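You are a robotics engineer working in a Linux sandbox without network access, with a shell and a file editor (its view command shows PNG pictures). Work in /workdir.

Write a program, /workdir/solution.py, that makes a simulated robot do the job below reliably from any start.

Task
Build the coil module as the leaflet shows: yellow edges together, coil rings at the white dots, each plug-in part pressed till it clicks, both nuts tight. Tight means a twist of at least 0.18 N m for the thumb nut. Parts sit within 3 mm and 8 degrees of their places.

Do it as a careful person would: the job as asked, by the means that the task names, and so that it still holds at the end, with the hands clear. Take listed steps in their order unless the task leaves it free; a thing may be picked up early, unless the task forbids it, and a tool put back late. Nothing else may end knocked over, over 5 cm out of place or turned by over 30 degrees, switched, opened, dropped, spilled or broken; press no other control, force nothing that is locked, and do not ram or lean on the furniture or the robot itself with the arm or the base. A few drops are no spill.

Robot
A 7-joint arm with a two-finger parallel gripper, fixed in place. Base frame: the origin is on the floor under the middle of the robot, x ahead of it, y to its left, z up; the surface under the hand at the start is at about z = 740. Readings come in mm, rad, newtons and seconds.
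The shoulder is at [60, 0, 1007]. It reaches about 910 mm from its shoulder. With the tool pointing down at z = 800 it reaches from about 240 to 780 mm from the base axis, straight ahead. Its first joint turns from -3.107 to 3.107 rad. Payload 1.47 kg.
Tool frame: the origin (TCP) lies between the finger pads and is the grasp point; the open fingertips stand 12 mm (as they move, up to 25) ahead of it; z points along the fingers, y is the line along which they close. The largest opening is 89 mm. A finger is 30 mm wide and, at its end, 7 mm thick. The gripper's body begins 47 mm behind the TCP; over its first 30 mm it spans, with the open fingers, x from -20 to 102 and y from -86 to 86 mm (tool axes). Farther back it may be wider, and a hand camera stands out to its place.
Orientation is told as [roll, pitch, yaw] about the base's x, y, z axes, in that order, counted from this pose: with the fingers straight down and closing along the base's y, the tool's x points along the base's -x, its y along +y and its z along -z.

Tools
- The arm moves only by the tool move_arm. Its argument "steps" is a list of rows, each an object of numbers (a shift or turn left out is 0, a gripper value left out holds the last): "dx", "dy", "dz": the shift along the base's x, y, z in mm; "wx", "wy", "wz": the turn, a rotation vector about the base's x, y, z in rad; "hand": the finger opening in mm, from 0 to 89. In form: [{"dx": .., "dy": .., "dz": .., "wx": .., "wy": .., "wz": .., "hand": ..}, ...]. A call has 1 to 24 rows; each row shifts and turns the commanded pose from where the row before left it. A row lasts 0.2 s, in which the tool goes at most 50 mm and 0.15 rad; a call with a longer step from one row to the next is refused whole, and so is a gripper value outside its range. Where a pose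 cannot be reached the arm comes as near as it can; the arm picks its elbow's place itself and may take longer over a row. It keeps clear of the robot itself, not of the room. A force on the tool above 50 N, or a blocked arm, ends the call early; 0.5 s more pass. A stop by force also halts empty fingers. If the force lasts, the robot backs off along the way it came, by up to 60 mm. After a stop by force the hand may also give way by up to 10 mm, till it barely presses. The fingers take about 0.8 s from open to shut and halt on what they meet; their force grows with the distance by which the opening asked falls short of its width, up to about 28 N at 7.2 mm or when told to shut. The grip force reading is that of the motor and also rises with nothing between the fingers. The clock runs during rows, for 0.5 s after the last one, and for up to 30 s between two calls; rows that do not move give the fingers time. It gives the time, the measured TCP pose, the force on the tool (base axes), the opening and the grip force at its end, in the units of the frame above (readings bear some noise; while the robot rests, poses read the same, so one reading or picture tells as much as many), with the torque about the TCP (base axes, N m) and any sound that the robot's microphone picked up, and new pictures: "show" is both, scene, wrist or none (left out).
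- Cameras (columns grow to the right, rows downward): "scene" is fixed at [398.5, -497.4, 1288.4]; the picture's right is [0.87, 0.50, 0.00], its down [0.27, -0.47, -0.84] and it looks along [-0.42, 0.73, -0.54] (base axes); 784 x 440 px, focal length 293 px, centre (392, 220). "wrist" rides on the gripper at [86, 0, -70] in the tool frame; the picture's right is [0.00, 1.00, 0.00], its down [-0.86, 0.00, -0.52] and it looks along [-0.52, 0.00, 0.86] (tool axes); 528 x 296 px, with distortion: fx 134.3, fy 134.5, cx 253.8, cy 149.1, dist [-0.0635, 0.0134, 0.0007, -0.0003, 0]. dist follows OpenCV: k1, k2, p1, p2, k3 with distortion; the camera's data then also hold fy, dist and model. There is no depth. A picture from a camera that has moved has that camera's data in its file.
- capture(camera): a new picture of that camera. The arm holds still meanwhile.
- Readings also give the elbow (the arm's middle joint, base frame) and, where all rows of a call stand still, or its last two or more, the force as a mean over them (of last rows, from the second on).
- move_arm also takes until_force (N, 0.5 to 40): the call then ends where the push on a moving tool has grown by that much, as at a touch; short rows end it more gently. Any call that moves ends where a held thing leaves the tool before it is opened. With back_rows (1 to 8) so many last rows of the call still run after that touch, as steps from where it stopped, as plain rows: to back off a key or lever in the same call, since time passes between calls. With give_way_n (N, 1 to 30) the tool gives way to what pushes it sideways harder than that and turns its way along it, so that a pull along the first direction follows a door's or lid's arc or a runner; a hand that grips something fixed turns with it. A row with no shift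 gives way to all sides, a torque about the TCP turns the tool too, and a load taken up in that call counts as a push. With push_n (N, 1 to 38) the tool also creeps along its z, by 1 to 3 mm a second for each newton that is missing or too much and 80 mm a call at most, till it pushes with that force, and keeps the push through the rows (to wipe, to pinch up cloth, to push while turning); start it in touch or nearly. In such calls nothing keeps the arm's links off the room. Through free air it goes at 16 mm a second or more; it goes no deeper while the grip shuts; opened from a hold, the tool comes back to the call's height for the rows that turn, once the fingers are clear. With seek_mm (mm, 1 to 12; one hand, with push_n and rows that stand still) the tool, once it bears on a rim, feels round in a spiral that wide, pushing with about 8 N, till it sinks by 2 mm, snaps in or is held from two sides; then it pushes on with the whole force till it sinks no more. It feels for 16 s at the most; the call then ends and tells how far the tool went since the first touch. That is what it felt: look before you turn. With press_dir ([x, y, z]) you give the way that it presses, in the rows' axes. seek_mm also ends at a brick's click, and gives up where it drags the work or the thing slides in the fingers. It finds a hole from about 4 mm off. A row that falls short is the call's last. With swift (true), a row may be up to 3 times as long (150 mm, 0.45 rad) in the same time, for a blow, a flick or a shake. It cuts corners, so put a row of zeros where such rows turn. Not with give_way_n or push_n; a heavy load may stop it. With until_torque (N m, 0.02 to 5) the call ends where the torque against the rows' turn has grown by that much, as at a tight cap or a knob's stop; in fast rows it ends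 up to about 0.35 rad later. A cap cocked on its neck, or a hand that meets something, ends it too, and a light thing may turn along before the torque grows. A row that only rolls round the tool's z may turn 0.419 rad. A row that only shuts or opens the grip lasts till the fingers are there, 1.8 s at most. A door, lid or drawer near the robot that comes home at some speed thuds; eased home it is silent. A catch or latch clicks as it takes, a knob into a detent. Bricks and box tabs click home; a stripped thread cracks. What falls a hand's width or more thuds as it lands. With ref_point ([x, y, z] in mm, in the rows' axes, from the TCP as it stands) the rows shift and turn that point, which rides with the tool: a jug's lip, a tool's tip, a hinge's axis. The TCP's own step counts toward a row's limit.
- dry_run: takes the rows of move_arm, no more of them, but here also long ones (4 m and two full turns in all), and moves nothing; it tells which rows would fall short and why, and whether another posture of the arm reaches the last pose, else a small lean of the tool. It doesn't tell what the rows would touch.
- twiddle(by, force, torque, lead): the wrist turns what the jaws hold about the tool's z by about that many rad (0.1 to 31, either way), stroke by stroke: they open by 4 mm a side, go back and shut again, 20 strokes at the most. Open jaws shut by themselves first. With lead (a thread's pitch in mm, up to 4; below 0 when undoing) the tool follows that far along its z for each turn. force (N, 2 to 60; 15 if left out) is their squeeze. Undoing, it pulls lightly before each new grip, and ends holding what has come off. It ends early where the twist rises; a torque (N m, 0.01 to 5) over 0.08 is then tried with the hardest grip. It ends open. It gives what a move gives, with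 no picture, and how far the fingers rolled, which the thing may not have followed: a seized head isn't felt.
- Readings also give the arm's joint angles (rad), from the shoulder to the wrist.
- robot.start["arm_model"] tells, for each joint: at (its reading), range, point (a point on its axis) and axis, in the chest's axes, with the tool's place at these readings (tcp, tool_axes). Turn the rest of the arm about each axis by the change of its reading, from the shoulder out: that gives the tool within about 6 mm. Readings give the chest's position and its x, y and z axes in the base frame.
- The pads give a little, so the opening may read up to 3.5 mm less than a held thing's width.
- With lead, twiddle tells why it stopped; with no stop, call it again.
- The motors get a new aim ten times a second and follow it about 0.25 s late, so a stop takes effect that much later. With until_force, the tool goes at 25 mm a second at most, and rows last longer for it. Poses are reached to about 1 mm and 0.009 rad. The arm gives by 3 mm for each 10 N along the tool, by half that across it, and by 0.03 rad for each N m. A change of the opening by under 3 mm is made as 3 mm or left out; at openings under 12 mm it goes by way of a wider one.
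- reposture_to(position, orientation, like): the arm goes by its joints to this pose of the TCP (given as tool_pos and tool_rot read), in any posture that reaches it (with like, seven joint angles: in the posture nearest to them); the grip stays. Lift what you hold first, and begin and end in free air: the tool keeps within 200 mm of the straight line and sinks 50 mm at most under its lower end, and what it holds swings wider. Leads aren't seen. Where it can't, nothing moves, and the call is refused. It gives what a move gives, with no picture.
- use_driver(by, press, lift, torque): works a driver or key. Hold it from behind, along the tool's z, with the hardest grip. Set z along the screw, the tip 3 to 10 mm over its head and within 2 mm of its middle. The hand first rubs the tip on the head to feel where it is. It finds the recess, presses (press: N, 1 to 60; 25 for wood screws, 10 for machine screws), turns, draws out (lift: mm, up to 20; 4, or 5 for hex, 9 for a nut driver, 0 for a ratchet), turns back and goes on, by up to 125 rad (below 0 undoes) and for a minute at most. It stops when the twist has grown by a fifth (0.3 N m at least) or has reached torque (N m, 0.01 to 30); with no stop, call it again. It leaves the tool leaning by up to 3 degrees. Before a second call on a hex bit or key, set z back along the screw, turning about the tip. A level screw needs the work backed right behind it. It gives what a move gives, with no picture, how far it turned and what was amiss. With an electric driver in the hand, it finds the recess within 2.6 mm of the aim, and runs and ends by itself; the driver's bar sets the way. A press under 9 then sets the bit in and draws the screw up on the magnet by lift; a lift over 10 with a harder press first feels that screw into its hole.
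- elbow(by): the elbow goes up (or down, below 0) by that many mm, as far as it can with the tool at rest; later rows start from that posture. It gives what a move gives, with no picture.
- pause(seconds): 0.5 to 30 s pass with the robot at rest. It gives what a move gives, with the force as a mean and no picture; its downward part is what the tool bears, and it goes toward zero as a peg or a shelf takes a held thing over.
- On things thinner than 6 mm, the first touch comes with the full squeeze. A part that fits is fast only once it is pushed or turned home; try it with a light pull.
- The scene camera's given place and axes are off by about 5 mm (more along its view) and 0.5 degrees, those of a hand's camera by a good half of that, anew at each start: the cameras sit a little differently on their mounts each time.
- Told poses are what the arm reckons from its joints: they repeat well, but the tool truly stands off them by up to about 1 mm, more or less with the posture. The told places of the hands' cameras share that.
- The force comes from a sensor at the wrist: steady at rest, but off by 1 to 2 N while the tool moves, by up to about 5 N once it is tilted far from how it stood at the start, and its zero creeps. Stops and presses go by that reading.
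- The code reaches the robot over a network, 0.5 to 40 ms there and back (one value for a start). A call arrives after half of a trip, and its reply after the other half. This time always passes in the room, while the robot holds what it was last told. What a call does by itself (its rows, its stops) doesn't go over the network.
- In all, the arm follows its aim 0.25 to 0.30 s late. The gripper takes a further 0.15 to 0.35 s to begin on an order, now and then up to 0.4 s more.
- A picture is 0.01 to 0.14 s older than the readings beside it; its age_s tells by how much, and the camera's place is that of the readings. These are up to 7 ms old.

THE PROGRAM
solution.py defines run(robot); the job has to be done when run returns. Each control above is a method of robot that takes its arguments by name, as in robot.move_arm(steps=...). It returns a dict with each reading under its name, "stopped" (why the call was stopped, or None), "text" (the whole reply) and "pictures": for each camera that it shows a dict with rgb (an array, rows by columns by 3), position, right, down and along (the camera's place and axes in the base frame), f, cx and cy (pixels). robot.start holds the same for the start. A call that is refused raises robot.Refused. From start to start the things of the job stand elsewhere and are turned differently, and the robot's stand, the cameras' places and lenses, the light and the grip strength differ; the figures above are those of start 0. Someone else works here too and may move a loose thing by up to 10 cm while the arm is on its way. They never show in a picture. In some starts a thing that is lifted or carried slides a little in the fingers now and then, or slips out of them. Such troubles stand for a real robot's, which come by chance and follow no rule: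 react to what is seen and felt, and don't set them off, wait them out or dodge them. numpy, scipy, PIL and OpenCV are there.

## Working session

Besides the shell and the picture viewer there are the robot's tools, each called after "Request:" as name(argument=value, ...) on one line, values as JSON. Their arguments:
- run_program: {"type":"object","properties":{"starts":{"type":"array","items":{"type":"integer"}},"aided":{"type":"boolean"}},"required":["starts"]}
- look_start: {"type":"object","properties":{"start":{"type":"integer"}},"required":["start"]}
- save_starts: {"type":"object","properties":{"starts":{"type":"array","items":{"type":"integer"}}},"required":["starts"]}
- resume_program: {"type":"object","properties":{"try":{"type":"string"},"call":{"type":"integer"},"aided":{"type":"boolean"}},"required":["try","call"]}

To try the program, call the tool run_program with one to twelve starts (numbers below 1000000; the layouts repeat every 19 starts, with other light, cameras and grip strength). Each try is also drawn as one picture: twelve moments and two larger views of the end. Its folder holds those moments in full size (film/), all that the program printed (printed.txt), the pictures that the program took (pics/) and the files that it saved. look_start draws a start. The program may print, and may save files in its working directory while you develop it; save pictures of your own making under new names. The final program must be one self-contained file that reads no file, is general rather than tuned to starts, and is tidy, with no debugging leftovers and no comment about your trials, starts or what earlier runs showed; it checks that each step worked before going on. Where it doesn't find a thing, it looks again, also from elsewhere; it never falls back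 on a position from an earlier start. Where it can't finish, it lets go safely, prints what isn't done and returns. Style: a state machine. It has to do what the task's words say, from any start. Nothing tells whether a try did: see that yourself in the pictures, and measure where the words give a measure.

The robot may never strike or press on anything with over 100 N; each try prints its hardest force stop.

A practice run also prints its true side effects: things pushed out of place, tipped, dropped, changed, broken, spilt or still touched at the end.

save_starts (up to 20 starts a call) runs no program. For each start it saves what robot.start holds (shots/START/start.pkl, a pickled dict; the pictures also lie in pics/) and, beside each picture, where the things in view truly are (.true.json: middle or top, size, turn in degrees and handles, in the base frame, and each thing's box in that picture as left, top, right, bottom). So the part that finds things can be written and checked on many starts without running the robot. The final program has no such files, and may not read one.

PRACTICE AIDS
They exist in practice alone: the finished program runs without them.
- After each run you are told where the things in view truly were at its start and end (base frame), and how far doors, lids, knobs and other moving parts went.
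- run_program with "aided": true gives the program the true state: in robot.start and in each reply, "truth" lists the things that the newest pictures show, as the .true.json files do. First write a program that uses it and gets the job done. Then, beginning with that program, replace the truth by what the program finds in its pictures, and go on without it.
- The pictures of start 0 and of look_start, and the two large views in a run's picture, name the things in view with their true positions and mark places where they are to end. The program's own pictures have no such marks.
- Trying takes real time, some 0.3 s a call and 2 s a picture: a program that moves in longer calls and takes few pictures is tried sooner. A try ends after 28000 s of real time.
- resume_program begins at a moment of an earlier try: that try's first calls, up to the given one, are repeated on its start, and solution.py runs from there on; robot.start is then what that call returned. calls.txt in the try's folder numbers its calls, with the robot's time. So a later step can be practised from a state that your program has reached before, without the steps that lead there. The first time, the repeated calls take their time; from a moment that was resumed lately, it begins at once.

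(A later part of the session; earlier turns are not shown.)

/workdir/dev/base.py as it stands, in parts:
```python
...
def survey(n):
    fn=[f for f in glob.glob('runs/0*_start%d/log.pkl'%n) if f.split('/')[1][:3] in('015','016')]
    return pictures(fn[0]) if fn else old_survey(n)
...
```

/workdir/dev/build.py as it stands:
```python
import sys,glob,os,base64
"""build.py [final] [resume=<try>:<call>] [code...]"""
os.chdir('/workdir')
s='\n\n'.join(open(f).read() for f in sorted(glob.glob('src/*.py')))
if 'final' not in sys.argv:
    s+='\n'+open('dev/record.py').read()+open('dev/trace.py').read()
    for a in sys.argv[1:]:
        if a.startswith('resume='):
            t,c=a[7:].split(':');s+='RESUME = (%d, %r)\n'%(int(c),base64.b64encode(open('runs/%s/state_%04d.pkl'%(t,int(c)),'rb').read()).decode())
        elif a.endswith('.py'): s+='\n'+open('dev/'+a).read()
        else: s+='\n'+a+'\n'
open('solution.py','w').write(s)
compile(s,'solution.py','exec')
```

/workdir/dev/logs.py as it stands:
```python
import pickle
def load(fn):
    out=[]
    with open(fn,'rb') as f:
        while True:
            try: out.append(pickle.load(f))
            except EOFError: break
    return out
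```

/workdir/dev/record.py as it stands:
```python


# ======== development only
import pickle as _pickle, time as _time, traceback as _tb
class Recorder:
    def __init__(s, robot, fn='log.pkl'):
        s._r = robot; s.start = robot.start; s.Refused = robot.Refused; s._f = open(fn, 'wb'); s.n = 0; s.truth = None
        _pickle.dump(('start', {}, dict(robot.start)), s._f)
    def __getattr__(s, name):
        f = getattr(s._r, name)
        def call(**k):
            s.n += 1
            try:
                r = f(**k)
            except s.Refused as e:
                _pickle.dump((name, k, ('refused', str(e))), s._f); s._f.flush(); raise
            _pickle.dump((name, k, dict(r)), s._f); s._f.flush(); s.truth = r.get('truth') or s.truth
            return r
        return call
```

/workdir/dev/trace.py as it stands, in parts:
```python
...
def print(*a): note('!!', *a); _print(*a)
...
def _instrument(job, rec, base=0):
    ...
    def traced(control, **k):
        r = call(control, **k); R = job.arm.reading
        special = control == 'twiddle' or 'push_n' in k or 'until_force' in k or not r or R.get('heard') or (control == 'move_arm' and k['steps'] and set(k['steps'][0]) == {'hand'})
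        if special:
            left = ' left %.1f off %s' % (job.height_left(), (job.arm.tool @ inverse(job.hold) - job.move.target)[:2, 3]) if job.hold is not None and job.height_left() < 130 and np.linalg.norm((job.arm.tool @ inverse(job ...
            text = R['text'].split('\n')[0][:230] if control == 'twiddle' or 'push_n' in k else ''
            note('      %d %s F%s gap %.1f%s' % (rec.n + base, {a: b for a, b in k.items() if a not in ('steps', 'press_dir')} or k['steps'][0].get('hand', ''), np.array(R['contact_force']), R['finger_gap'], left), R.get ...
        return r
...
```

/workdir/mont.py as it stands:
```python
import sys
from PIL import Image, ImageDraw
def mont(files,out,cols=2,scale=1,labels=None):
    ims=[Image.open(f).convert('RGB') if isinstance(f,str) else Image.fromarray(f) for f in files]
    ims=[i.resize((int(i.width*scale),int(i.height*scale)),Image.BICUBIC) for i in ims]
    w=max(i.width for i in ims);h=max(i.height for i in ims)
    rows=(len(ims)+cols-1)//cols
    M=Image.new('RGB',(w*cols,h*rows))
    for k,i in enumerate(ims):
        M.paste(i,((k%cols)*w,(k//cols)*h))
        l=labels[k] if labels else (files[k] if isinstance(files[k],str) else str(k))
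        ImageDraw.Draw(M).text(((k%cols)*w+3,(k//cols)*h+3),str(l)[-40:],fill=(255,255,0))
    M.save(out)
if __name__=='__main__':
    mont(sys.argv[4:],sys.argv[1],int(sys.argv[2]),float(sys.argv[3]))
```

```bash
cd /workdir; export OMP_NUM_THREADS=1; cat > /tmp/x.py <<'E'
from base import *
for n in (0,1,2,3,4,5,7,11,12,13,16,18):
    st,_=survey(n); print(n, st['tool_pos'])
L=load('runs/017_start11/log.pkl')
for name,k,r in L:
    if 'push_n' in k: print(r['text']); break
E
cd dev; python /tmp/x.py 2>&1 | tail -40 || true; cd ..; PYTHONPATH=dev python /tmp/x.py | tail -40; cat /tmp/b.txt; cat runs/017_start11/trace.txt | head -120
```

```text
Traceback (most recent call last):
  File "/tmp/x.py", line 1, in <module>
    from base import *
ModuleNotFoundError: No module named 'base'
[0 t=0 r=0] survey
    leaf 51 chas 62 rack 62 tray 62 hold 54 boar 55 cove 59 cove 44 nut 75 slee 68 rela 67 slee 67 fuse 66 capa 66 rela 65 term 65 nut 63 coil 55 coil 54 coil 52 coil 52 coil 51 capa 51 coil 49 coil 48 coil 47 term 44
[45 t=60 r=163] choose
[45 t=60 r=163] inspect
    board 0.65 at [206.8 648.4 776.3] tilt 1 truth off [-0.8 -0.4 -0.3]
[54 t=112 r=202] plan
    FIT board w20 o32/32 lean 1>0 c0.6 hold [ 0.  0. 34.]
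[54 t=112 r=203] pick
      63 {'until_force': 7} F[ 0.1 -0.5  1.2] gap 32.5   
      64 0.0 F[0.3 0.4 0.2] gap 20.0   
[65 t=131 r=222] carry
      in_hand [-0.4  0.  -0.9] [-0. -1.  0.]
      in_hand [-0.1 -0.   0.1] [-0.   1.3  0. ]
[76 t=142 r=239] thread
      77 {'until_force': 5} F[ 0.4  0.3 -2.4] gap 20.0 left 81.7 off [-0.2  0.2]  stopped in row 6: the force on the tool changed by as much a 
      78 {'push_n': 8, 'seek_mm': 4} F[ 0.2  0.  -2.3] gap 20.0 left 1.6 off [0.1 0.4]   time: 156.3
      79 {'until_force': 5} F[ 0.  -0.2 -2.2] gap 20.0 left 0.9 off [0.1 0.6]  stopped in row 2: the force on the tool changed by as much a 
      80 32.0 F[ 0.1 -0.1  0.1] gap 31.6 left 1.0 off [0.2 0.6]   
[81 t=160 r=258] verify
      seating -0.5 0.48
[82 t=160 r=260] choose
[82 t=160 r=260] inspect
    coil 0.51 at [138.  478.3 785. ] tilt 1 truth off [-0.   0.7 -2. ]
[90 t=176 r=278] plan
    FIT coil w2 o14/14 lean 1>0 c0.3 hold [-9.5  0.  39.9]
[90 t=176 r=279] pick
!! pick: the coil is not as it was seen
[92 t=181 r=284] recover
      93 14.0 F[0.1 0.  0.2] gap 13.6   
[94 t=184 r=286] inspect
    coil 0.49 at [137.9 478.6 785. ] tilt 1 truth off [ 0.1  0.4 -2. ]
[101 t=197 r=302] plan
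    FIT coil w2 o14/14 lean 1>0 c0.3 hold [-9.5  0.  39.9]
[101 t=197 r=303] pick
      107 {'until_force': 7} F[-0.2 -0.1  0.2] gap 13.6   
      108 0.0 F[0.  0.1 0.2] gap 2.3   
[109 t=216 r=322] carry
      in_hand [-0.   0.  -0.7] [ 0.  -0.1  0. ]
      module by board 0.40 [-0.1  0.7  1.1] -0.01
      in_hand [ 0.1 -0.   6. ] [-0.   0.6 -0. ]
      module by board 0.35 [ 0.2 -0.  -0.2] -0.00
[119 t=226 r=344] plug
      120 {'until_force': 4} F[-0.1 -0.1  1.3] gap 2.3 left 2.5 off [-0.2  0.3]  stopped in row 3: the force on the tool changed by as much a 
      121 {'push_n': 24, 'seek_mm': 4} F[-0.2 -0.5  1.9] gap 2.3 left -4.7 off [-0.8  0.3] snap stopped in row 3: it sank and bears again, or is held from t time: 233.4
      122 14.0 F[0.  0.3 0.2] gap 13.9 left -5.2 off [0.4 0.4]   
[123 t=236 r=360] verify
      seating -0.5 0.27
[124 t=236 r=361] choose
[124 t=236 r=361] inspect
    coil 0.51 at [ 92.9 521.2 784.9] tilt 1 truth off [-0.9 -0.2 -1.9]
[133 t=254 r=381] plan
    FIT coil w2 o14/14 lean 1>0 c0.3 hold [-9.5  0.  39.9]
[133 t=254 r=381] pick
      138 {'until_force': 7} F[0.  0.1 0.1] gap 13.9   
      139 0.0 F[-0.5 -0.4  0.1] gap 2.3   
[140 t=271 r=399] carry
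      in_hand [-0.   0.  -0.6] [-0.  -0.1 -0. ]
      module by board 0.41 [-0.4 -1.4 -0.4] -0.08
      in_hand [0.1 0.  5.5] [ 0.   0.4 -0. ]
      module by board 0.36 [0.6 0.2 0.4] 0.13
[151 t=284 r=425] plug
      152 {'until_force': 4} F[-0.8 -0.8  1.8] gap 2.3 left 4.1 off [-0.1  0.7]  stopped in row 3: the force on the tool changed by as much a 
      153 {'push_n': 24, 'seek_mm': 4} F[ 0.  -0.2  1.6] gap 2.3 left -3.3 off [-0.1  0.8] snap stopped in row 3: it sank and bears again, or is held from t time: 290.6
      154 14.0 F[0.  0.1 0.1] gap 13.9 left -4.0 off [0.6 0.8]   
[155 t=293 r=443] verify
      seating 0.0 0.31
[156 t=293 r=444] choose
[156 t=293 r=444] inspect
    coil 0.61 at [ 37.1 600.5 752. ] tilt 84 truth off [-0.1 -0.5  0. ]
[163 t=310 r=464] plan
    stop coil w7 o19/19 lean 14>75 c4.1 hold [19.  26.4 55.4]
[163 t=310 r=474] pick
      167 {'until_force': 7} F[0.1 0.4 0.1] gap 18.8   
      168 0.0 F[0.1 0.2 0. ] gap 6.7   
[169 t=330 r=488] carry
      in_hand [-1.7  0.   0.5] [-0.  -0.2 -0. ]
      in_hand [-0.2 -0.  -0.2] [-0.  -0.3  0. ]
[186 t=348 r=516] set_down
      187 {'until_force': 3} F[ 0.4 -0.4  0.1] gap 6.4 left -2.1 off [ 0.9 -0.3]  stopped in row 5: the force on the tool changed by as much a 
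      188 19.0 F[ 0.2 -0.3 -0.5] gap 18.8 left -2.1 off [ 0.9 -0.3]   
[189 t=352 r=520] inspect
    coil 0.58 at [-66.3 583.  774.8] tilt 0 truth off [ 0.3 -0.  -1.8]
[196 t=367 r=541] plan
    FIT coil w2 o14/14 lean 0>0 c0.3 hold [-9.5  0.  39.9]
[196 t=367 r=541] pick
      204 {'until_force': 7} F[-0.1  0.  -0.5] gap 13.9   
      205 0.0 F[ 0.1 -0.1 -0.3] gap 2.3   
[206 t=383 r=557] carry
      in_hand [-0.   0.  -1.6] [ 0.  -0.3  0. ]
      module by board 0.37 [-1.1 -1.6 -0.1] 1.00
      in_hand [-0.  -0.  -3.3] [-0.   0.2 -0. ]
      module by board 0.00 [0. 0. 0.] 0.00
!! carry: the module is not where it was
[212 t=394 r=579] recover
[212 t=394 r=579] carry
      in_hand [ 0.1 -0.   3.5] [ 0. -0. -0.]
      in_hand [ 0.  -0.   0.7] [-0.  0.  0.]
[224 t=409 r=610] set_down
      225 {'until_force': 3} F[ 0.3 -0.3  0.6] gap 2.3 left 0.3 off [-0.2 -0.4]  stopped in row 4: the force on the tool changed by as much a 
      226 14.0 F[0.3 0.  0.1] gap 13.9 left 0.3 off [-0.2 -0.4]   
[227 t=414 r=616] inspect
    coil 0.59 at [-66.8 582.8 774.5] tilt 0 truth off [-0.2  0.2 -1.5]
[234 t=431 r=635] plan
    FIT coil w2 o14/14 lean 0>0 c0.3 hold [-9.5  0.  39.9]
[234 t=431 r=635] pick
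      242 {'until_force': 7} F[0.5 0.1 0.2] gap 13.9   
      243 0.0 F[0.2 0.2 0.5] gap 2.3   
[244 t=448 r=652] carry
      in_hand [-0.   0.  -1.1] [ 0.  -0.5 -0. ]
      module by board 0.35 [0.1 0.  0. ] 0.19
      in_hand [-0.   0.   4.7] [0.  0.8 0. ]
      module by board 0.00 [0. 0. 0.] 0.00
!! carry: the module is not where it was
[251 t=459 r=674] recover
[251 t=459 r=674] carry
      in_hand [-0.2  0.  -4.3] [ 0.  -0.5 -0. ]
      in_hand [-0.  -0.  -0.7] [-0.   0.2 -0. ]
[258 t=471 r=695] set_down
      259 {'until_force': 3} F[ 0.4 -0.5  0.6] gap 2.3 left 1.4 off [0.  0.4]  stopped in row 5: the force on the tool changed by as much a 
      260 14.0 F[0.4 0.  0. ] gap 13.9 left 1.4 off [0.  0.4]   Traceback (most recent call last):
  File "/tmp/x.py", line 1, in <module>
    from base import *
  File "/workdir/dev/base.py", line 6, in <module>
    exec(compile(_src,'/tmp/SRC.py','exec'),globals())
    ~~~~^^^^^^^^^^^^^^^^^^^^^^^^^^^^^^^^^^^^^^^^^^^^^^
  File "/tmp/SRC.py", line 5, in <module>
    import cv2
ModuleNotFoundError: No module named 'cv2'
```

```bash
cd /workdir; export OMP_NUM_THREADS=1; cp /tmp/x.py dev/x.py; python dev/x.py | tail -60; cat /tmp/b.txt; ps aux | grep t_moves | head -2
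```

```text
0 [242.6, 455.1, 1092.8]
1 [399.0, 247.9, 1125.8]
2 [397.3, 353.1, 1109.0]
3 [48.0, 362.1, 1052.3]
4 [347.1, -305.8, 1109.1]
5 [468.2, 206.0, 1119.0]
7 [329.6, 420.1, 1129.0]
11 [406.9, 220.7, 1059.4]
12 [404.7, 275.7, 1072.8]
13 [363.0, 78.1, 1095.6]
16 [24.4, 360.2, 1125.1]
18 [264.1, 377.1, 1041.8]
time: 156.3
tool_pos: [414.2, 403.9, 793.9]
tool_rot: [0.0, -0.005, -2.318]
contact_force: [0.2, 0.0, -2.3]
mean force: [0.31, 0.02, -2.26]
moment: [-0.01, 0.01, -0.01]
finger_gap: 20.0
finger_force: 27.9
joint angles: [0.826, 0.461, 0.028, 1.955, -0.017, 0.731, 0.04]
elbow: [178.9, 131.1, 1246.0]
joints allow a turn about the tool's z of: [3.665, -3.665]
chest position: [0.2, -0.1, 1007.1]
chest axes: [[1.0, 0.0, 0.0], [0.0, 1.0, 0.0], [0.0, 0.0, 1.0]]
agent     4673  0.0  0.0   4320  2644 ?        S    12:43   0:00 grep t_moves
```

```bash
cd /workdir; export OMP_NUM_THREADS=1; python - <<'E'
s=open('dev/trace.py').read()
s=s.replace("""text = R['text'].split('\\n')[0][:230] if control == 'twiddle' or 'push_n' in k else ''""",
"""text = ' | '.join(l for l in R['text'].split('\\n') if not l.startswith(('time', 'tool_', 'contact_f', 'mean f', 'finger_', 'joint', 'elbow', 'chest', 'heard', 'truth', 'stopped', 'moment' if control != 'twiddle' else '#')))[:330] if control == 'twiddle' or 'push_n' in k else ''""")
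s=s.replace("(R['stopped'] or '')[:60]","(R['stopped'] or '').replace('stopped in row ', '#').replace('the force on the tool changed by as much as', 'touch')[:140]")
open('dev/trace.py','w').write(s)
E
cat > dev/subset.py <<'E'
def SETUP(job):
    key = round(job.arm.robot.start['tool_pos'][0])
    kinds = {243: 'board capacitor relay', 397: 'board terminal fuse relay', 48: 'board sleeve cover nut', 407: 'board sleeve cover nut'}[key].split()
    job.steps = [s for s in job.steps if s[0] in kinds]
def STOP(job): return job.setbacks > 5
E
python dev/build.py subset.py
```

```text
(no output)
```

Request:
run_program(starts=[0,2,3,11], aided=true)

```text
start 0: the program ran to its end; ended at 684 s after 329 calls; force stops 0; side effects: none; picture: runs/018_start0/film.png
truly, at the start (base frame, mm): module chassis middle [455.0, 424.0, 796.0], turned -43.0 degrees; circuit board middle [259.0, 731.0, 773.0], turned -123.0 degrees; spacer sleeve middle [283.0, 321.0, 788.0], turned -44.0 degrees; spacer sleeve middle [412.0, 196.0, 788.0], turned -44.0 degrees; guard cover middle [758.0, 196.0, 772.0], turned 135.0 degrees; plug-in coil middle [-46.0, 587.0, 747.0], turned 23.0 degrees; plug-in coil middle [-10.0, 512.0, 747.0], turned -159.0 degrees; plug-in coil middle [105.0, 485.0, 783.0], turned -47.0 degrees; plug-in coil middle [118.0, 404.0, 751.0], turned -46.0 degrees; plug-in coil middle [55.0, 608.0, 783.0], turned -47.0 degrees; plug-in coil middle [97.0, 563.0, 783.0], turned -47.0 degrees; plug-in coil middle [140.0, 518.0, 783.0], turned -47.0 degrees; plug-in coil middle [208.0, 477.0, 754.0], turned -39.0 degrees; capacitor middle [684.0, 81.0, 749.0], turned -162.0 degrees; capacitor middle [595.0, 7.0, 749.0], turned 176.0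 degrees; relay middle [365.0, 333.0, 746.0], turned -49.0 degrees
truly, at the end (base frame, mm): module chassis middle [455.0, 424.0, 796.0], turned -43.0 degrees; circuit board middle [455.0, 424.0, 776.0], turned -43.0 degrees; spacer sleeve middle [283.0, 321.0, 788.0], turned -44.0 degrees; spacer sleeve middle [412.0, 196.0, 788.0], turned -44.0 degrees; guard cover middle [758.0, 196.0, 772.0], turned 135.0 degrees; plug-in coil middle [-46.0, 587.0, 747.0], turned 23.0 degrees; plug-in coil middle [-10.0, 512.0, 747.0], turned -159.0 degrees; plug-in coil middle [105.0, 485.0, 783.0], turned -47.0 degrees; plug-in coil middle [118.0, 404.0, 751.0], turned -46.0 degrees; plug-in coil middle [55.0, 608.0, 783.0], turned -47.0 degrees; plug-in coil middle [97.0, 563.0, 783.0], turned -47.0 degrees; plug-in coil middle [140.0, 518.0, 783.0], turned -47.0 degrees; plug-in coil middle [208.0, 477.0, 754.0], turned -39.0 degrees; capacitor middle [432.0, 448.0, 782.0], turned -53.0 degrees; capacitor middle [480.0, 403.0, 782.0], turned -48.0 degrees; relay middle [471.0, 480.0, 779.0], turned -43.0 degrees
pick: the relay is not as it was seen
The coil module is built.

start 2: the program ran to its end; ended at 1304 s after 641 calls; force stops 0; side effects: none; picture: runs/018_start2/film.png
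truly, at the start (base frame, mm): module chassis middle [448.0, 444.0, 796.0], turned -41.0 degrees; circuit board middle [244.0, 767.0, 774.0], turned 163.0 degrees; spacer sleeve middle [262.0, 353.0, 788.0], turned -45.0 degrees; spacer sleeve middle [389.0, 226.0, 788.0], turned -45.0 degrees; guard cover middle [802.0, 230.0, 770.0], turned 12.0 degrees; plug-in coil middle [-4.0, 548.0, 747.0], turned -169.0 degrees; plug-in coil middle [91.0, 523.0, 783.0], turned -45.0 degrees; plug-in coil middle [61.0, 450.0, 747.0], turned -29.0 degrees; plug-in coil middle [155.0, 355.0, 747.0], turned -96.0 degrees; plug-in coil middle [81.0, 601.0, 783.0], turned -45.0 degrees; plug-in coil middle [125.0, 557.0, 783.0], turned -45.0 degrees; plug-in coil middle [168.0, 513.0, 783.0], turned -45.0 degrees; plug-in coil middle [247.0, 428.0, 753.0], turned -123.0 degrees; capacitor middle [511.0, 18.0, 749.0], turned 127.0 degrees; capacitor middle [303.0, 396.0, 749.0], turned 165.0 degrees; relay middle [574.0, 78.0, 756.0], turned -144.0 degrees
truly, at the end (base frame, mm): module chassis middle [448.0, 444.0, 796.0], turned -41.0 degrees; circuit board middle [448.0, 443.0, 776.0], turned -41.0 degrees; spacer sleeve middle [262.0, 353.0, 788.0], turned -45.0 degrees; spacer sleeve middle [389.0, 226.0, 788.0], turned -45.0 degrees; guard cover middle [802.0, 230.0, 770.0], turned 12.0 degrees; plug-in coil middle [-4.0, 548.0, 747.0], turned -169.0 degrees; plug-in coil middle [91.0, 523.0, 783.0], turned -45.0 degrees; plug-in coil middle [61.0, 450.0, 747.0], turned -29.0 degrees; plug-in coil middle [155.0, 355.0, 747.0], turned -96.0 degrees; plug-in coil middle [81.0, 601.0, 783.0], turned -45.0 degrees; plug-in coil middle [125.0, 557.0, 783.0], turned -45.0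 degrees; plug-in coil middle [168.0, 513.0, 783.0], turned -45.0 degrees; plug-in coil middle [247.0, 428.0, 753.0], turned -123.0 degrees; capacitor middle [511.0, 18.0, 749.0], turned 127.0 degrees; capacitor middle [303.0, 396.0, 749.0], turned 165.0 degrees; relay middle [462.0, 500.0, 779.0], turned 140.0 degrees
pick: the board is not as it was seen
the board is not where it was
pick: the fuse is not between the pads as it should be
verify: the fuse is not seen in its place
The coil module is built.

start 3: the program ran to its end; ended at 1541 s after 768 calls; force stops 0; side effects: cm cover is still touched; picture: runs/018_start3/film.png
truly, at the start (base frame, mm): module chassis middle [436.0, 444.0, 796.0], turned -50.0 degrees; circuit board middle [213.0, 719.0, 776.0], turned 134.0 degrees; spacer sleeve middle [213.0, 408.0, 788.0], turned -35.0 degrees; spacer sleeve middle [361.0, 305.0, 788.0], turned -35.0 degrees; guard cover middle [751.0, 333.0, 765.0], turned -147.0 degrees; plug-in coil middle [-65.0, 590.0, 747.0], turned 147.0 degrees; plug-in coil middle [57.0, 561.0, 783.0], turned -37.0 degrees; plug-in coil middle [106.0, 523.0, 783.0], turned -37.0 degrees; plug-in coil middle [101.0, 462.0, 748.0], turned -6.0 degrees; plug-in coil middle [37.0, 636.0, 783.0], turned -37.0 degrees; plug-in coil middle [86.0, 599.0, 783.0], turned -37.0 degrees; plug-in coil middle [135.0, 561.0, 783.0], turned -37.0 degrees; plug-in coil middle [185.0, 523.0, 783.0], turned -37.0 degrees; capacitor middle [450.0, 92.0, 749.0], turned -142.0 degrees; capacitor middle [359.0, 145.0, 749.0], turned -166.0 degrees; relay middle [252.0, 278.0, 746.0], turned -40.0 degrees
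truly, at the end (base frame, mm): module chassis middle [436.0, 444.0, 796.0], turned -50.0 degrees; circuit board middle [435.0, 444.0, 776.0], turned -50.0 degrees; spacer sleeve middle [515.0, 349.0, 799.0], turned -51.0 degrees; spacer sleeve middle [356.0, 540.0, 799.0], turned -31.0 degrees; guard cover middle [750.0, 339.0, 766.0], turned -146.0 degrees; plug-in coil middle [-65.0, 590.0, 747.0], turned 147.0 degrees; plug-in coil middle [57.0, 561.0, 783.0], turned -37.0 degrees; plug-in coil middle [106.0, 523.0, 783.0], turned -37.0 degrees; plug-in coil middle [101.0, 462.0, 748.0], turned -6.0 degrees; plug-in coil middle [37.0, 636.0, 783.0], turned -37.0 degrees; plug-in coil middle [86.0, 599.0, 783.0], turned -37.0 degrees; plug-in coil middle [135.0, 561.0, 783.0], turned -37.0 degrees; plug-in coil middle [185.0, 523.0, 783.0], turned -37.0 degrees; capacitor middle [450.0, 92.0, 749.0], turned -142.0 degrees; capacitor middle [359.0, 145.0, 749.0], turned -166.0 degrees; relay middle [252.0, 278.0, 746.0], turned -40.0 degrees
pick: the cover is not between the pads as it should be
pick: the cover is not between the pads as it should be
pick: the cover is not between the pads as it should be
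pick: the cover is not between the pads as it should be
pick: the cover is not between the pads as it should be
pick: the cover is not between the pads as it should be
pick: the cover is not between the pads as it should be
pick: the cover is not between the pads as it should be
pick: the cover is not between the pads as it should be
pick: the cover is not between the pads as it should be
pick: the cover is not between the pads as it should be
pick: the cover is not between the pads as it should be
pick: the cover is not between the pads as it should be
pick: the cover is not between the pads as it should be
pick: the cover is not between the pads as it should be
pick: the cover is not between the pads as it should be
pick: the cover is not between the pads as it should be
pick: the cover is not between the pads as it should be
pick: the cover is not between the pads as it should be
pick: the cover is not between the pads as it should be
pick: the cover is not between the pads as it should be
pick: the cover is not between the pads as it should be
pick: the cover is not between the pads as it should be
pick: the cover is not between the pads as it should be
pick: the cover is not between the pads as it should be
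pick: the cover is not between the pads as it should be
pick: the cover is not between the pads as it should be
pick: the cover is not between the pads as it should be
pick: the cover is not between the pads as it should be
pick: the cover is not between the pads as it should be
pick: the cover is not between the pads as it should be
pick: the cover is not between the pads as it should be
pick: the cover is not between the pads as it should be
pick: the cover is not between the pads as it should be
pick: the cover is not between the pads as it should be
pick: the cover is not between the pads as it should be
pick: the cover is not between the pads as it should be
pick: the cover is not between the pads as it should be
pick: the cover is not between the pads as it should be
pick: the cover is not between the pads as it should be
Not done: 1 x cover, and the steps after it.

start 11: the program ran to its end; ended at 1793 s after 861 calls; force stops 0; side effects: cm cover is still touched; picture: runs/018_start11/film.png
truly, at the start (base frame, mm): module chassis middle [414.0, 403.0, 796.0], turned -43.0 degrees; circuit board middle [206.0, 648.0, 776.0], turned -52.0 degrees; spacer sleeve middle [237.0, 323.0, 788.0], turned -43.0 degrees; spacer sleeve middle [369.0, 201.0, 788.0], turned -43.0 degrees; guard cover middle [670.0, 173.0, 767.0], turned 44.0 degrees; plug-in coil middle [-57.0, 477.0, 745.0], turned -43.0 degrees; plug-in coil middle [-1.0, 438.0, 747.0], turned -49.0 degrees; plug-in coil middle [73.0, 395.0, 752.0], turned -103.0 degrees; plug-in coil middle [146.0, 358.0, 750.0], turned -117.0 degrees; plug-in coil middle [37.0, 600.0, 752.0], turned 38.0 degrees; plug-in coil middle [92.0, 521.0, 783.0], turned -43.0 degrees;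 plug-in coil middle [138.0, 479.0, 783.0], turned -43.0 degrees; plug-in coil middle [229.0, 393.0, 752.0], turned -141.0 degrees; capacitor middle [400.0, 185.0, 749.0], turned -18.0 degrees; capacitor middle [316.0, 125.0, 749.0], turned -70.0 degrees; relay middle [534.0, 264.0, 746.0], turned -12.0 degrees
truly, at the end (base frame, mm): module chassis middle [414.0, 403.0, 796.0], turned -43.0 degrees; circuit board middle [414.0, 403.0, 776.0], turned -43.0 degrees; spacer sleeve middle [323.0, 487.0, 799.0], turned 91.0 degrees; spacer sleeve middle [505.0, 319.0, 799.0], turned 82.0 degrees; guard cover middle [666.0, 169.0, 767.0], turned 45.0 degrees; plug-in coil middle [-57.0, 477.0, 745.0], turned -43.0 degrees; plug-in coil middle [-1.0, 438.0, 747.0], turned -49.0 degrees; plug-in coil middle [73.0, 395.0, 752.0], turned -103.0 degrees; plug-in coil middle [146.0, 358.0, 750.0], turned -117.0 degrees; plug-in coil middle [37.0, 600.0, 752.0], turned 38.0 degrees; plug-in coil middle [92.0, 521.0, 783.0], turned -43.0 degrees; plug-in coil middle [138.0, 479.0, 783.0], turned -43.0 degrees; plug-in coil middle [229.0, 393.0, 752.0], turned -141.0 degrees; capacitor middle [400.0, 185.0, 749.0], turned -18.0 degrees; capacitor middle [316.0, 125.0, 749.0], turned -70.0 degrees; relay middle [534.0, 264.0, 746.0], turned -12.0 degrees
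pick: the cover is not between the pads as it should be
pick: the cover is not between the pads as it should be
pick: the cover is not between the pads as it should be
pick: the cover is not between the pads as it should be
pick: the cover is not between the pads as it should be
pick: the cover is not between the pads as it should be
pick: the cover is not between the pads as it should be
pick: the cover is not between the pads as it should be
pick: the cover is not between the pads as it should be
pick: the cover is not between the pads as it should be
pick: the cover is not between the pads as it should be
pick: the cover is not between the pads as it should be
pick: the cover is not between the pads as it should be
pick: the cover is not between the pads as it should be
pick: the cover is not between the pads as it should be
pick: the cover is not between the pads as it should be
pick: the cover is not between the pads as it should be
pick: the cover is not between the pads as it should be
pick: the cover is not between the pads as it should be
pick: the cover is not between the pads as it should be
pick: the cover is not between the pads as it should be
pick: the cover is not between the pads as it should be
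pick: the cover is not between the pads as it should be
pick: the cover is not between the pads as it should be
pick: the cover is not between the pads as it should be
pick: the cover is not between the pads as it should be
pick: the cover is not between the pads as it should be
pick: the cover is not between the pads as it should be
pick: the cover is not between the pads as it should be
pick: the cover is not between the pads as it should be
pick: the cover is not between the pads as it should be
pick: the cover is not between the pads as it should be
pick: the cover is not between the pads as it should be
pick: the cover is not between the pads as it should be
pick: the cover is not between the pads as it should be
pick: the cover is not between the pads as it should be
pick: the cover is not between the pads as it should be
pick: the cover is not between the pads as it should be
pick: the cover is not between the pads as it should be
pick: the cover is not between the pads as it should be
Not done: 1 x cover, and the steps after it.
```

```bash
cd /workdir; cut -c1-220 runs/018_start0/trace.txt | grep -v "^\[.*\(choose\|plan\|pick\|carry\|verify\)$" | head -100; cat /tmp/b.txt
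```

```text
[0 t=0 r=0] survey
    leaf 47 chas 59 rack 53 tray 62 hold 58 boar 67 cove 49 cove 46 nut 73 nut 72 slee 63 term 62 capa 62 fuse 62 capa 61 rela 60 slee 58 fuse 54 coil 53 coil 52 coil 51 coil 48 coil 48 rela 48 coil 48 coil 46 coil 43
[45 t=63 r=329] inspect
    board 0.69 at [259.7 730.6 773.7] tilt 7 truth off [-0.7  0.4 -0.7]
    FIT board w38 o50/50 lean 12>15 c1.3 hold [ 2.4  0.  29.8]
      60 {'until_force': 7} F[ 0.1 -0.4  0. ] gap 49.9   
      61 0.0 F[0.5 0.4 0.9] gap 36.1   
      in_hand [-0.7  0.   1.9] [-0.  0.  0.] truth off(tool) [ 0.9 -0.  -0.8] tilt 1/0
[65 t=137 r=390] thread
      66 {'until_force': 5} F[ 0.1 -0.1 -2.5] gap 36.1 left 80.9 off [-0.2  0.1]  #6: touch was asked; the commanded pose now lies on the row's line, as far along as the tool got 
      67 {'push_n': 8, 'seek_mm': 4} F[ 0.1 -0.3 -0.1] gap 36.1 left 1.5 off [-0.2  0.4]   
      68 {'until_force': 5} F[-0.4 -0.3 -1.7] gap 36.1 left -1.4 off [-0.1 -0.2]  #2: touch was asked; the commanded pose now lies on the row's line, as far along as the tool got 
      69 50.0 F[ 0.  -0.3 -0.1] gap 49.5 left -1.3 off [ 0.1 -0.4]   
      seating 0.0 0.46
[71 t=155 r=413] inspect
    capacitor 0.66 at [684.4  80.8 749.6] tilt 92 truth off [-0.4  0.2 -0.6]
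    stop capacitor w18 o30/30 lean 17>75 c3.3 hold [  0.  -21.8  27.8]
      86 {'until_force': 7} F[0.1 0.2 0. ] gap 29.7   
      87 0.0 F[ 0.1  0.  -0.1] gap 18.0   
      in_hand [-1.2 -0.   0.3] [-0.   0.3  0. ] truth off(tool) [ 2.7 -0.6 -1.6] tilt 1/0
[93 t=202 r=463] set_down
      94 {'until_force': 3} F[0.4 0.1 0.5] gap 18.0 left -3.0 off [-0.   0.3]  #5: touch was asked; the commanded pose now lies on the row's line, as far along as the tool got 
      95 30.0 F[ 0.6  0.1 -0.1] gap 29.9 left -3.0 off [-0.   0.3]   
    FIT capacitor w18 o30/30 lean 0>0 c0.3 hold [ 0.   0.  38.5]
      102 {'until_force': 7} F[ 0.3 -0.2  0. ] gap 29.9   
      103 0.0 F[ 0.4 -0.2 -0.2] gap 18.0   
      in_hand [-0.1  0.  -0.9] [0.  0.7 0. ] truth off(tool) [-0.3 -0.3  1.4] tilt 1/1
      module by board 0.41 [ 0.1  0.5 -0.3] 0.04
      module by board 0.44 [ 0.4 -0.   0.1] -0.01
[112 t=236 r=514] plug
      113 {'until_force': 4} F[-0.2  1.   1.1] gap 18.0 left 9.8 off [-0.4  1. ]  #3: touch was asked; the commanded pose now lies on the row's line, as far along as the tool got 
      114 {'push_n': 24, 'seek_mm': 4} F[-0.4 -0.7  1.4] gap 18.0 left 1.7 off [-0.2  0.1] snap #3: it sank and bears again, or is held from two sides; the commanded pose is now the measured one the tool went since the f
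      115 30.0 F[0.4 0.1 0. ] gap 29.7 left 1.7 off [-0.1  0.2]   
      seating 0.0 0.55
[117 t=245 r=529] inspect
    capacitor 0.62 at [594.8   6.8 748.8] tilt 88 truth off [0.2 0.2 0.2]
    stop capacitor w18 o30/30 lean 13>75 c2.7 hold [  0.  -21.1  35.9]
      130 {'until_force': 7} F[ 0.1 -0.1 -0.2] gap 29.7   
      131 0.0 F[ 0.2  0.  -0.1] gap 18.0   
      in_hand [-0.3 -0.  -0.3] [ 0.  -1.7 -0. ] truth off(tool) [-0.2 -0.2 -0.4] tilt 2/2
[137 t=290 r=575] set_down
      138 {'until_force': 3} F[1.1 0.3 0.8] gap 18.0 left -0.3 off [-0.5  0.6]  #4: touch was asked; the commanded pose now lies on the row's line, as far along as the tool got 
      139 30.0 F[ 0.6 -0.1  0.2] gap 29.9 left -0.3 off [-0.7  0.5]   
    FIT capacitor w18 o30/30 lean 0>0 c0.3 hold [ 0.   0.  38.5]
      146 {'until_force': 7} F[ 0.2 -0.1  0.1] gap 29.9   
      147 0.0 F[0.2 0.1 0. ] gap 18.0   
      in_hand [ 0.   0.  -0.4] [-0.   0.8 -0. ] truth off(tool) [0.  0.3 0.6] tilt 0/1
      module by board 0.43 [ 0.4 -0.5 -0. ] -0.03
      module by board 0.42 [-0.1  0.1  0.1] -0.08
[153 t=318 r=614] plug
      154 {'until_force': 4} F[0.3 0.  1.3] gap 18.0 left 8.9 off [0.2 0.3]  #3: touch was asked; the commanded pose now lies on the row's line, as far along as the tool got 
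      155 {'push_n': 24, 'seek_mm': 4} F[-0.5 -0.5  1.4] gap 18.0 left 1.4 off [-0.  -0.2] snap #3: it sank and bears again, or is held from two sides; the commanded pose is now the measured one the tool went since the f
      156 30.0 F[0.4 0.  0. ] gap 29.7 left 1.0 off [0.9 0.3]   
      seating 0.5 0.42
[158 t=327 r=628] inspect
    relay 0.75 at [365.4 333.4 746.9] tilt 92 truth off [-0.4 -0.4 -0.9]
    stop relay w29 o41/41 lean 2>0 c1.5 hold [  0.  -21.7  21. ]
      171 {'until_force': 7} F[ 0.6 -0.1  0.2] gap 40.5   
      172 0.0 F[0.6 0.1 0.4] gap 28.8   
      in_hand [-0.   0.  -0.3] [-0.  1.  0.] truth off(tool) [-0.5 -0.2  0.9] tilt 88/91
[177 t=367 r=675] set_down
      178 {'until_force': 3} F[-0.3  0.1  1.2] gap 28.8 left 1.3 off [-0.3 -0.1]  #4: touch was asked; the commanded pose now lies on the row's line, as far along as the tool got 
      179 41.0 F[ 0.2  0.1 -0.1] gap 40.7 left 1.3 off [0.8 0.4]   
[180 t=370 r=679] inspect
    relay 0.73 at [559.3 235.4 746.3] tilt 90 truth off [-0.3 -0.4 -0.3]
    stop relay w29 o41/41 lean 1>0 c0.9 hold [  0.  -21.7  21. ]
      192 {'until_force': 7} F[0.6 0.1 0. ] gap 40.7   
      193 0.0 F[0.6 0.1 0. ] gap 29.3   
      in_hand [-0.4  0.   0.5] [-0.  -0.2  0. ] truth off(tool) [ 0.4 -0.2 -0.6] tilt 89/90
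[197 t=411 r=723] set_down
      198 {'until_force': 3} F[0.  0.1 0.8] gap 29.3 left -0.1 off [ 0.2 -0.3]  #5: touch was asked; the commanded pose now lies on the row's line, as far along as the tool got 
      199 41.0 F[0.5 0.3 0.1] gap 40.7 left -0.1 off [ 0.2 -0.4]   
[200 t=415 r=728] inspect
    relay 0.73 at [558.4 233.2 746.3] tilt 90 truth off [-0.4 -0.2 -0.3]
    stop relay w29 o41/41 lean 0>0 c0.9 hold [ 0.  21.7 21. ]
      213 {'until_force': 7} F[0.8 0.4 0.2] gap 40.7   
      214 0.0 F[0.6 0.4 0.3] gap 28.8   
      in_hand [-0.3  0.  -0.4] [0.  0.8 0. ] truth off(tool) [-0.3  0.2  0.2] tilt 90/91
[221 t=469 r=795] set_down
      222 {'until_force': 3} F[0.4 0.2 0.9] gap 28.8 left 0.2 off [-0.2  0.4]  #4: touch was asked; the commanded pose now lies on the row's line, as far along as the tool got 
      223 41.0 F[0.5 0.3 0.2] gap 40.7 left 0.1 off [-0.2  0.4]   
[224 t=473 r=799] inspect
    relay 0.77 at [558.2 234.5 746.3] tilt 91 truth off [-0.2  0.5 -0.3]
    stop relay w29 o41/41 lean 54>38 c3.2 hold [ 0.  23.7 32.1]
!! pick: the relay is not as it was seen
[236 t=506 r=843] recover
      237 41.0 F[1.  0.4 0.3] gap 40.7   
[238 t=508 r=845] inspect
    relay 0.78 at [552.8 231.4 746.5] tilt 91 truth off [ 0.2 -0.4 -0.5]
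    stop relay w29 o41/41 lean 54>38 c3.2 hold [ 0.  23.7 32.1]
      253 {'until_force': 7} F[1.1 0.3 0.5] gap 40.7   
      254 0.0 F[1.1 0.4 0.9] gap 29.3   
      in_hand [ 0.2 -0.   0.7] [ 0.  -0.4  0. ] truth off(tool) [ 0.   0.1 -1. ] tilt 2/1
[261 t=562 r=906] set_down
      262 {'until_force': 3} F[1.  0.2 1.1] gap 29.3 left -0.1 off [0.1 0.2]  #4: touch was asked; the commanded pose now lies on the row's line, as far along as the tool got 
      263 41.0 F[1.  0.4 0.4] gap 40.7 left -0.2 off [-0.   0.4]   
    FIT relay w12 o24/24 lean 0>0 c0.3 hold [-0.   0.  36.9]
      269 {'until_force': 7} F[0.9 0.4 0.4] gap 24.0   
      270 0.0 F[1.  0.4 0.4] gap 13.2   
      in_hand [-0.2 -0.  -0.6] [-0.  -1.3 -0. ] truth off(tool) [-0.1 -0.1  0.8] tilt 1/1
12 35 moves 189s scoi w7 o19/19 10>60 c3.8 | scoi w7 o15/19 9>75 c4.9 | scoi w7 o19/19 9>75 c3.9 | scoi w7 o19/19 18>83 c4.7 | scap w18 o23/30 21>75 c5.6 | 
   !!STUCK capacitor [([426.0, 142.0, 20.0], 0)]
 | srel w34 o46/46 8>15 c4.3 | 
   !!STUCK relay [([210.0, 214.0, 6.0], 90), ([178.0, 33.0, 6.0], 88)]
 | sfus w29 o41/41 24>0 c4.1 | sfus w29 o34/41 45>45 c5.5
13 33 moves 286s scoi w7 o15/19 26>52 c4.9 | scoi w7 o19/19 15>83 c4.5 | scoi w7 o19/19 54>30 c5.0 | scoi w7 o19/19 17>68 c4.1 | scoi w7 o19/19 9>83 c4.8 | scap w18 o23/30 52>38 c5.7 | srel w29 o41/41 35>75 c3.7 | srel w29 o41/41 30>60 c4.1 | ster w31 o43/43 55>38 c4.4 | sfus w29 o34/41 45>45 c6.0
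16 34 moves 154s scoi w7 o19/19 42>45 c4.1 | scoi w7 o19/19 13>60 c5.7 | scoi w7 o19/19 40>45 c4.3 | scoi w7 o19/19 2>75 c4.5 | scap w18 o30/30 14>75 c3.6 | srel w29 o41/41 39>52 c4.1 | sfus w29 o34/41 45>45 c5.8
18 33 moves 150s scoi w7 o19/19 3>83 c4.1 | scoi w7 o19/19 12>7 c4.7 | scoi w7 o19/19 8>83 c4.7 | scap w18 o30/30 29>60 c3.7 | scap w18 o30/30 55>38 c3.9 | srel w34 o46/46 2>30 c4.7 | ster w31 o43/43 54>38 c4.7 | sfus w29 o34/41 45>45 c5.6
7 29 moves 183s scoi w7 o19/19 53>45 c4.6 | scoi w7 o19/19 36>30 c4.0 | scoi w7 o19/19 52>38 c3.8 | 
   !!STUCK coil [([138.0, 58.0, 33.0], 0), ([-357.0, 30.0, 7.0], 84), ([-434.0, 11.0, 5.0], 88)]
 | 
   !!STUCK capacitor [([194.0, 226.0, 8.0], 88)]
 | 
   !!STUCK relay [([396.0, 100.0, 17.0], 0)]
 | ster w31 o43/43 32>60 c3.7 | 
   !!STUCK fuse [([402.0, 94.0, 4.0], 90)]
 | 
   !!STUCK nut [([-54.0, 58.0, 8.0], 0)]
```

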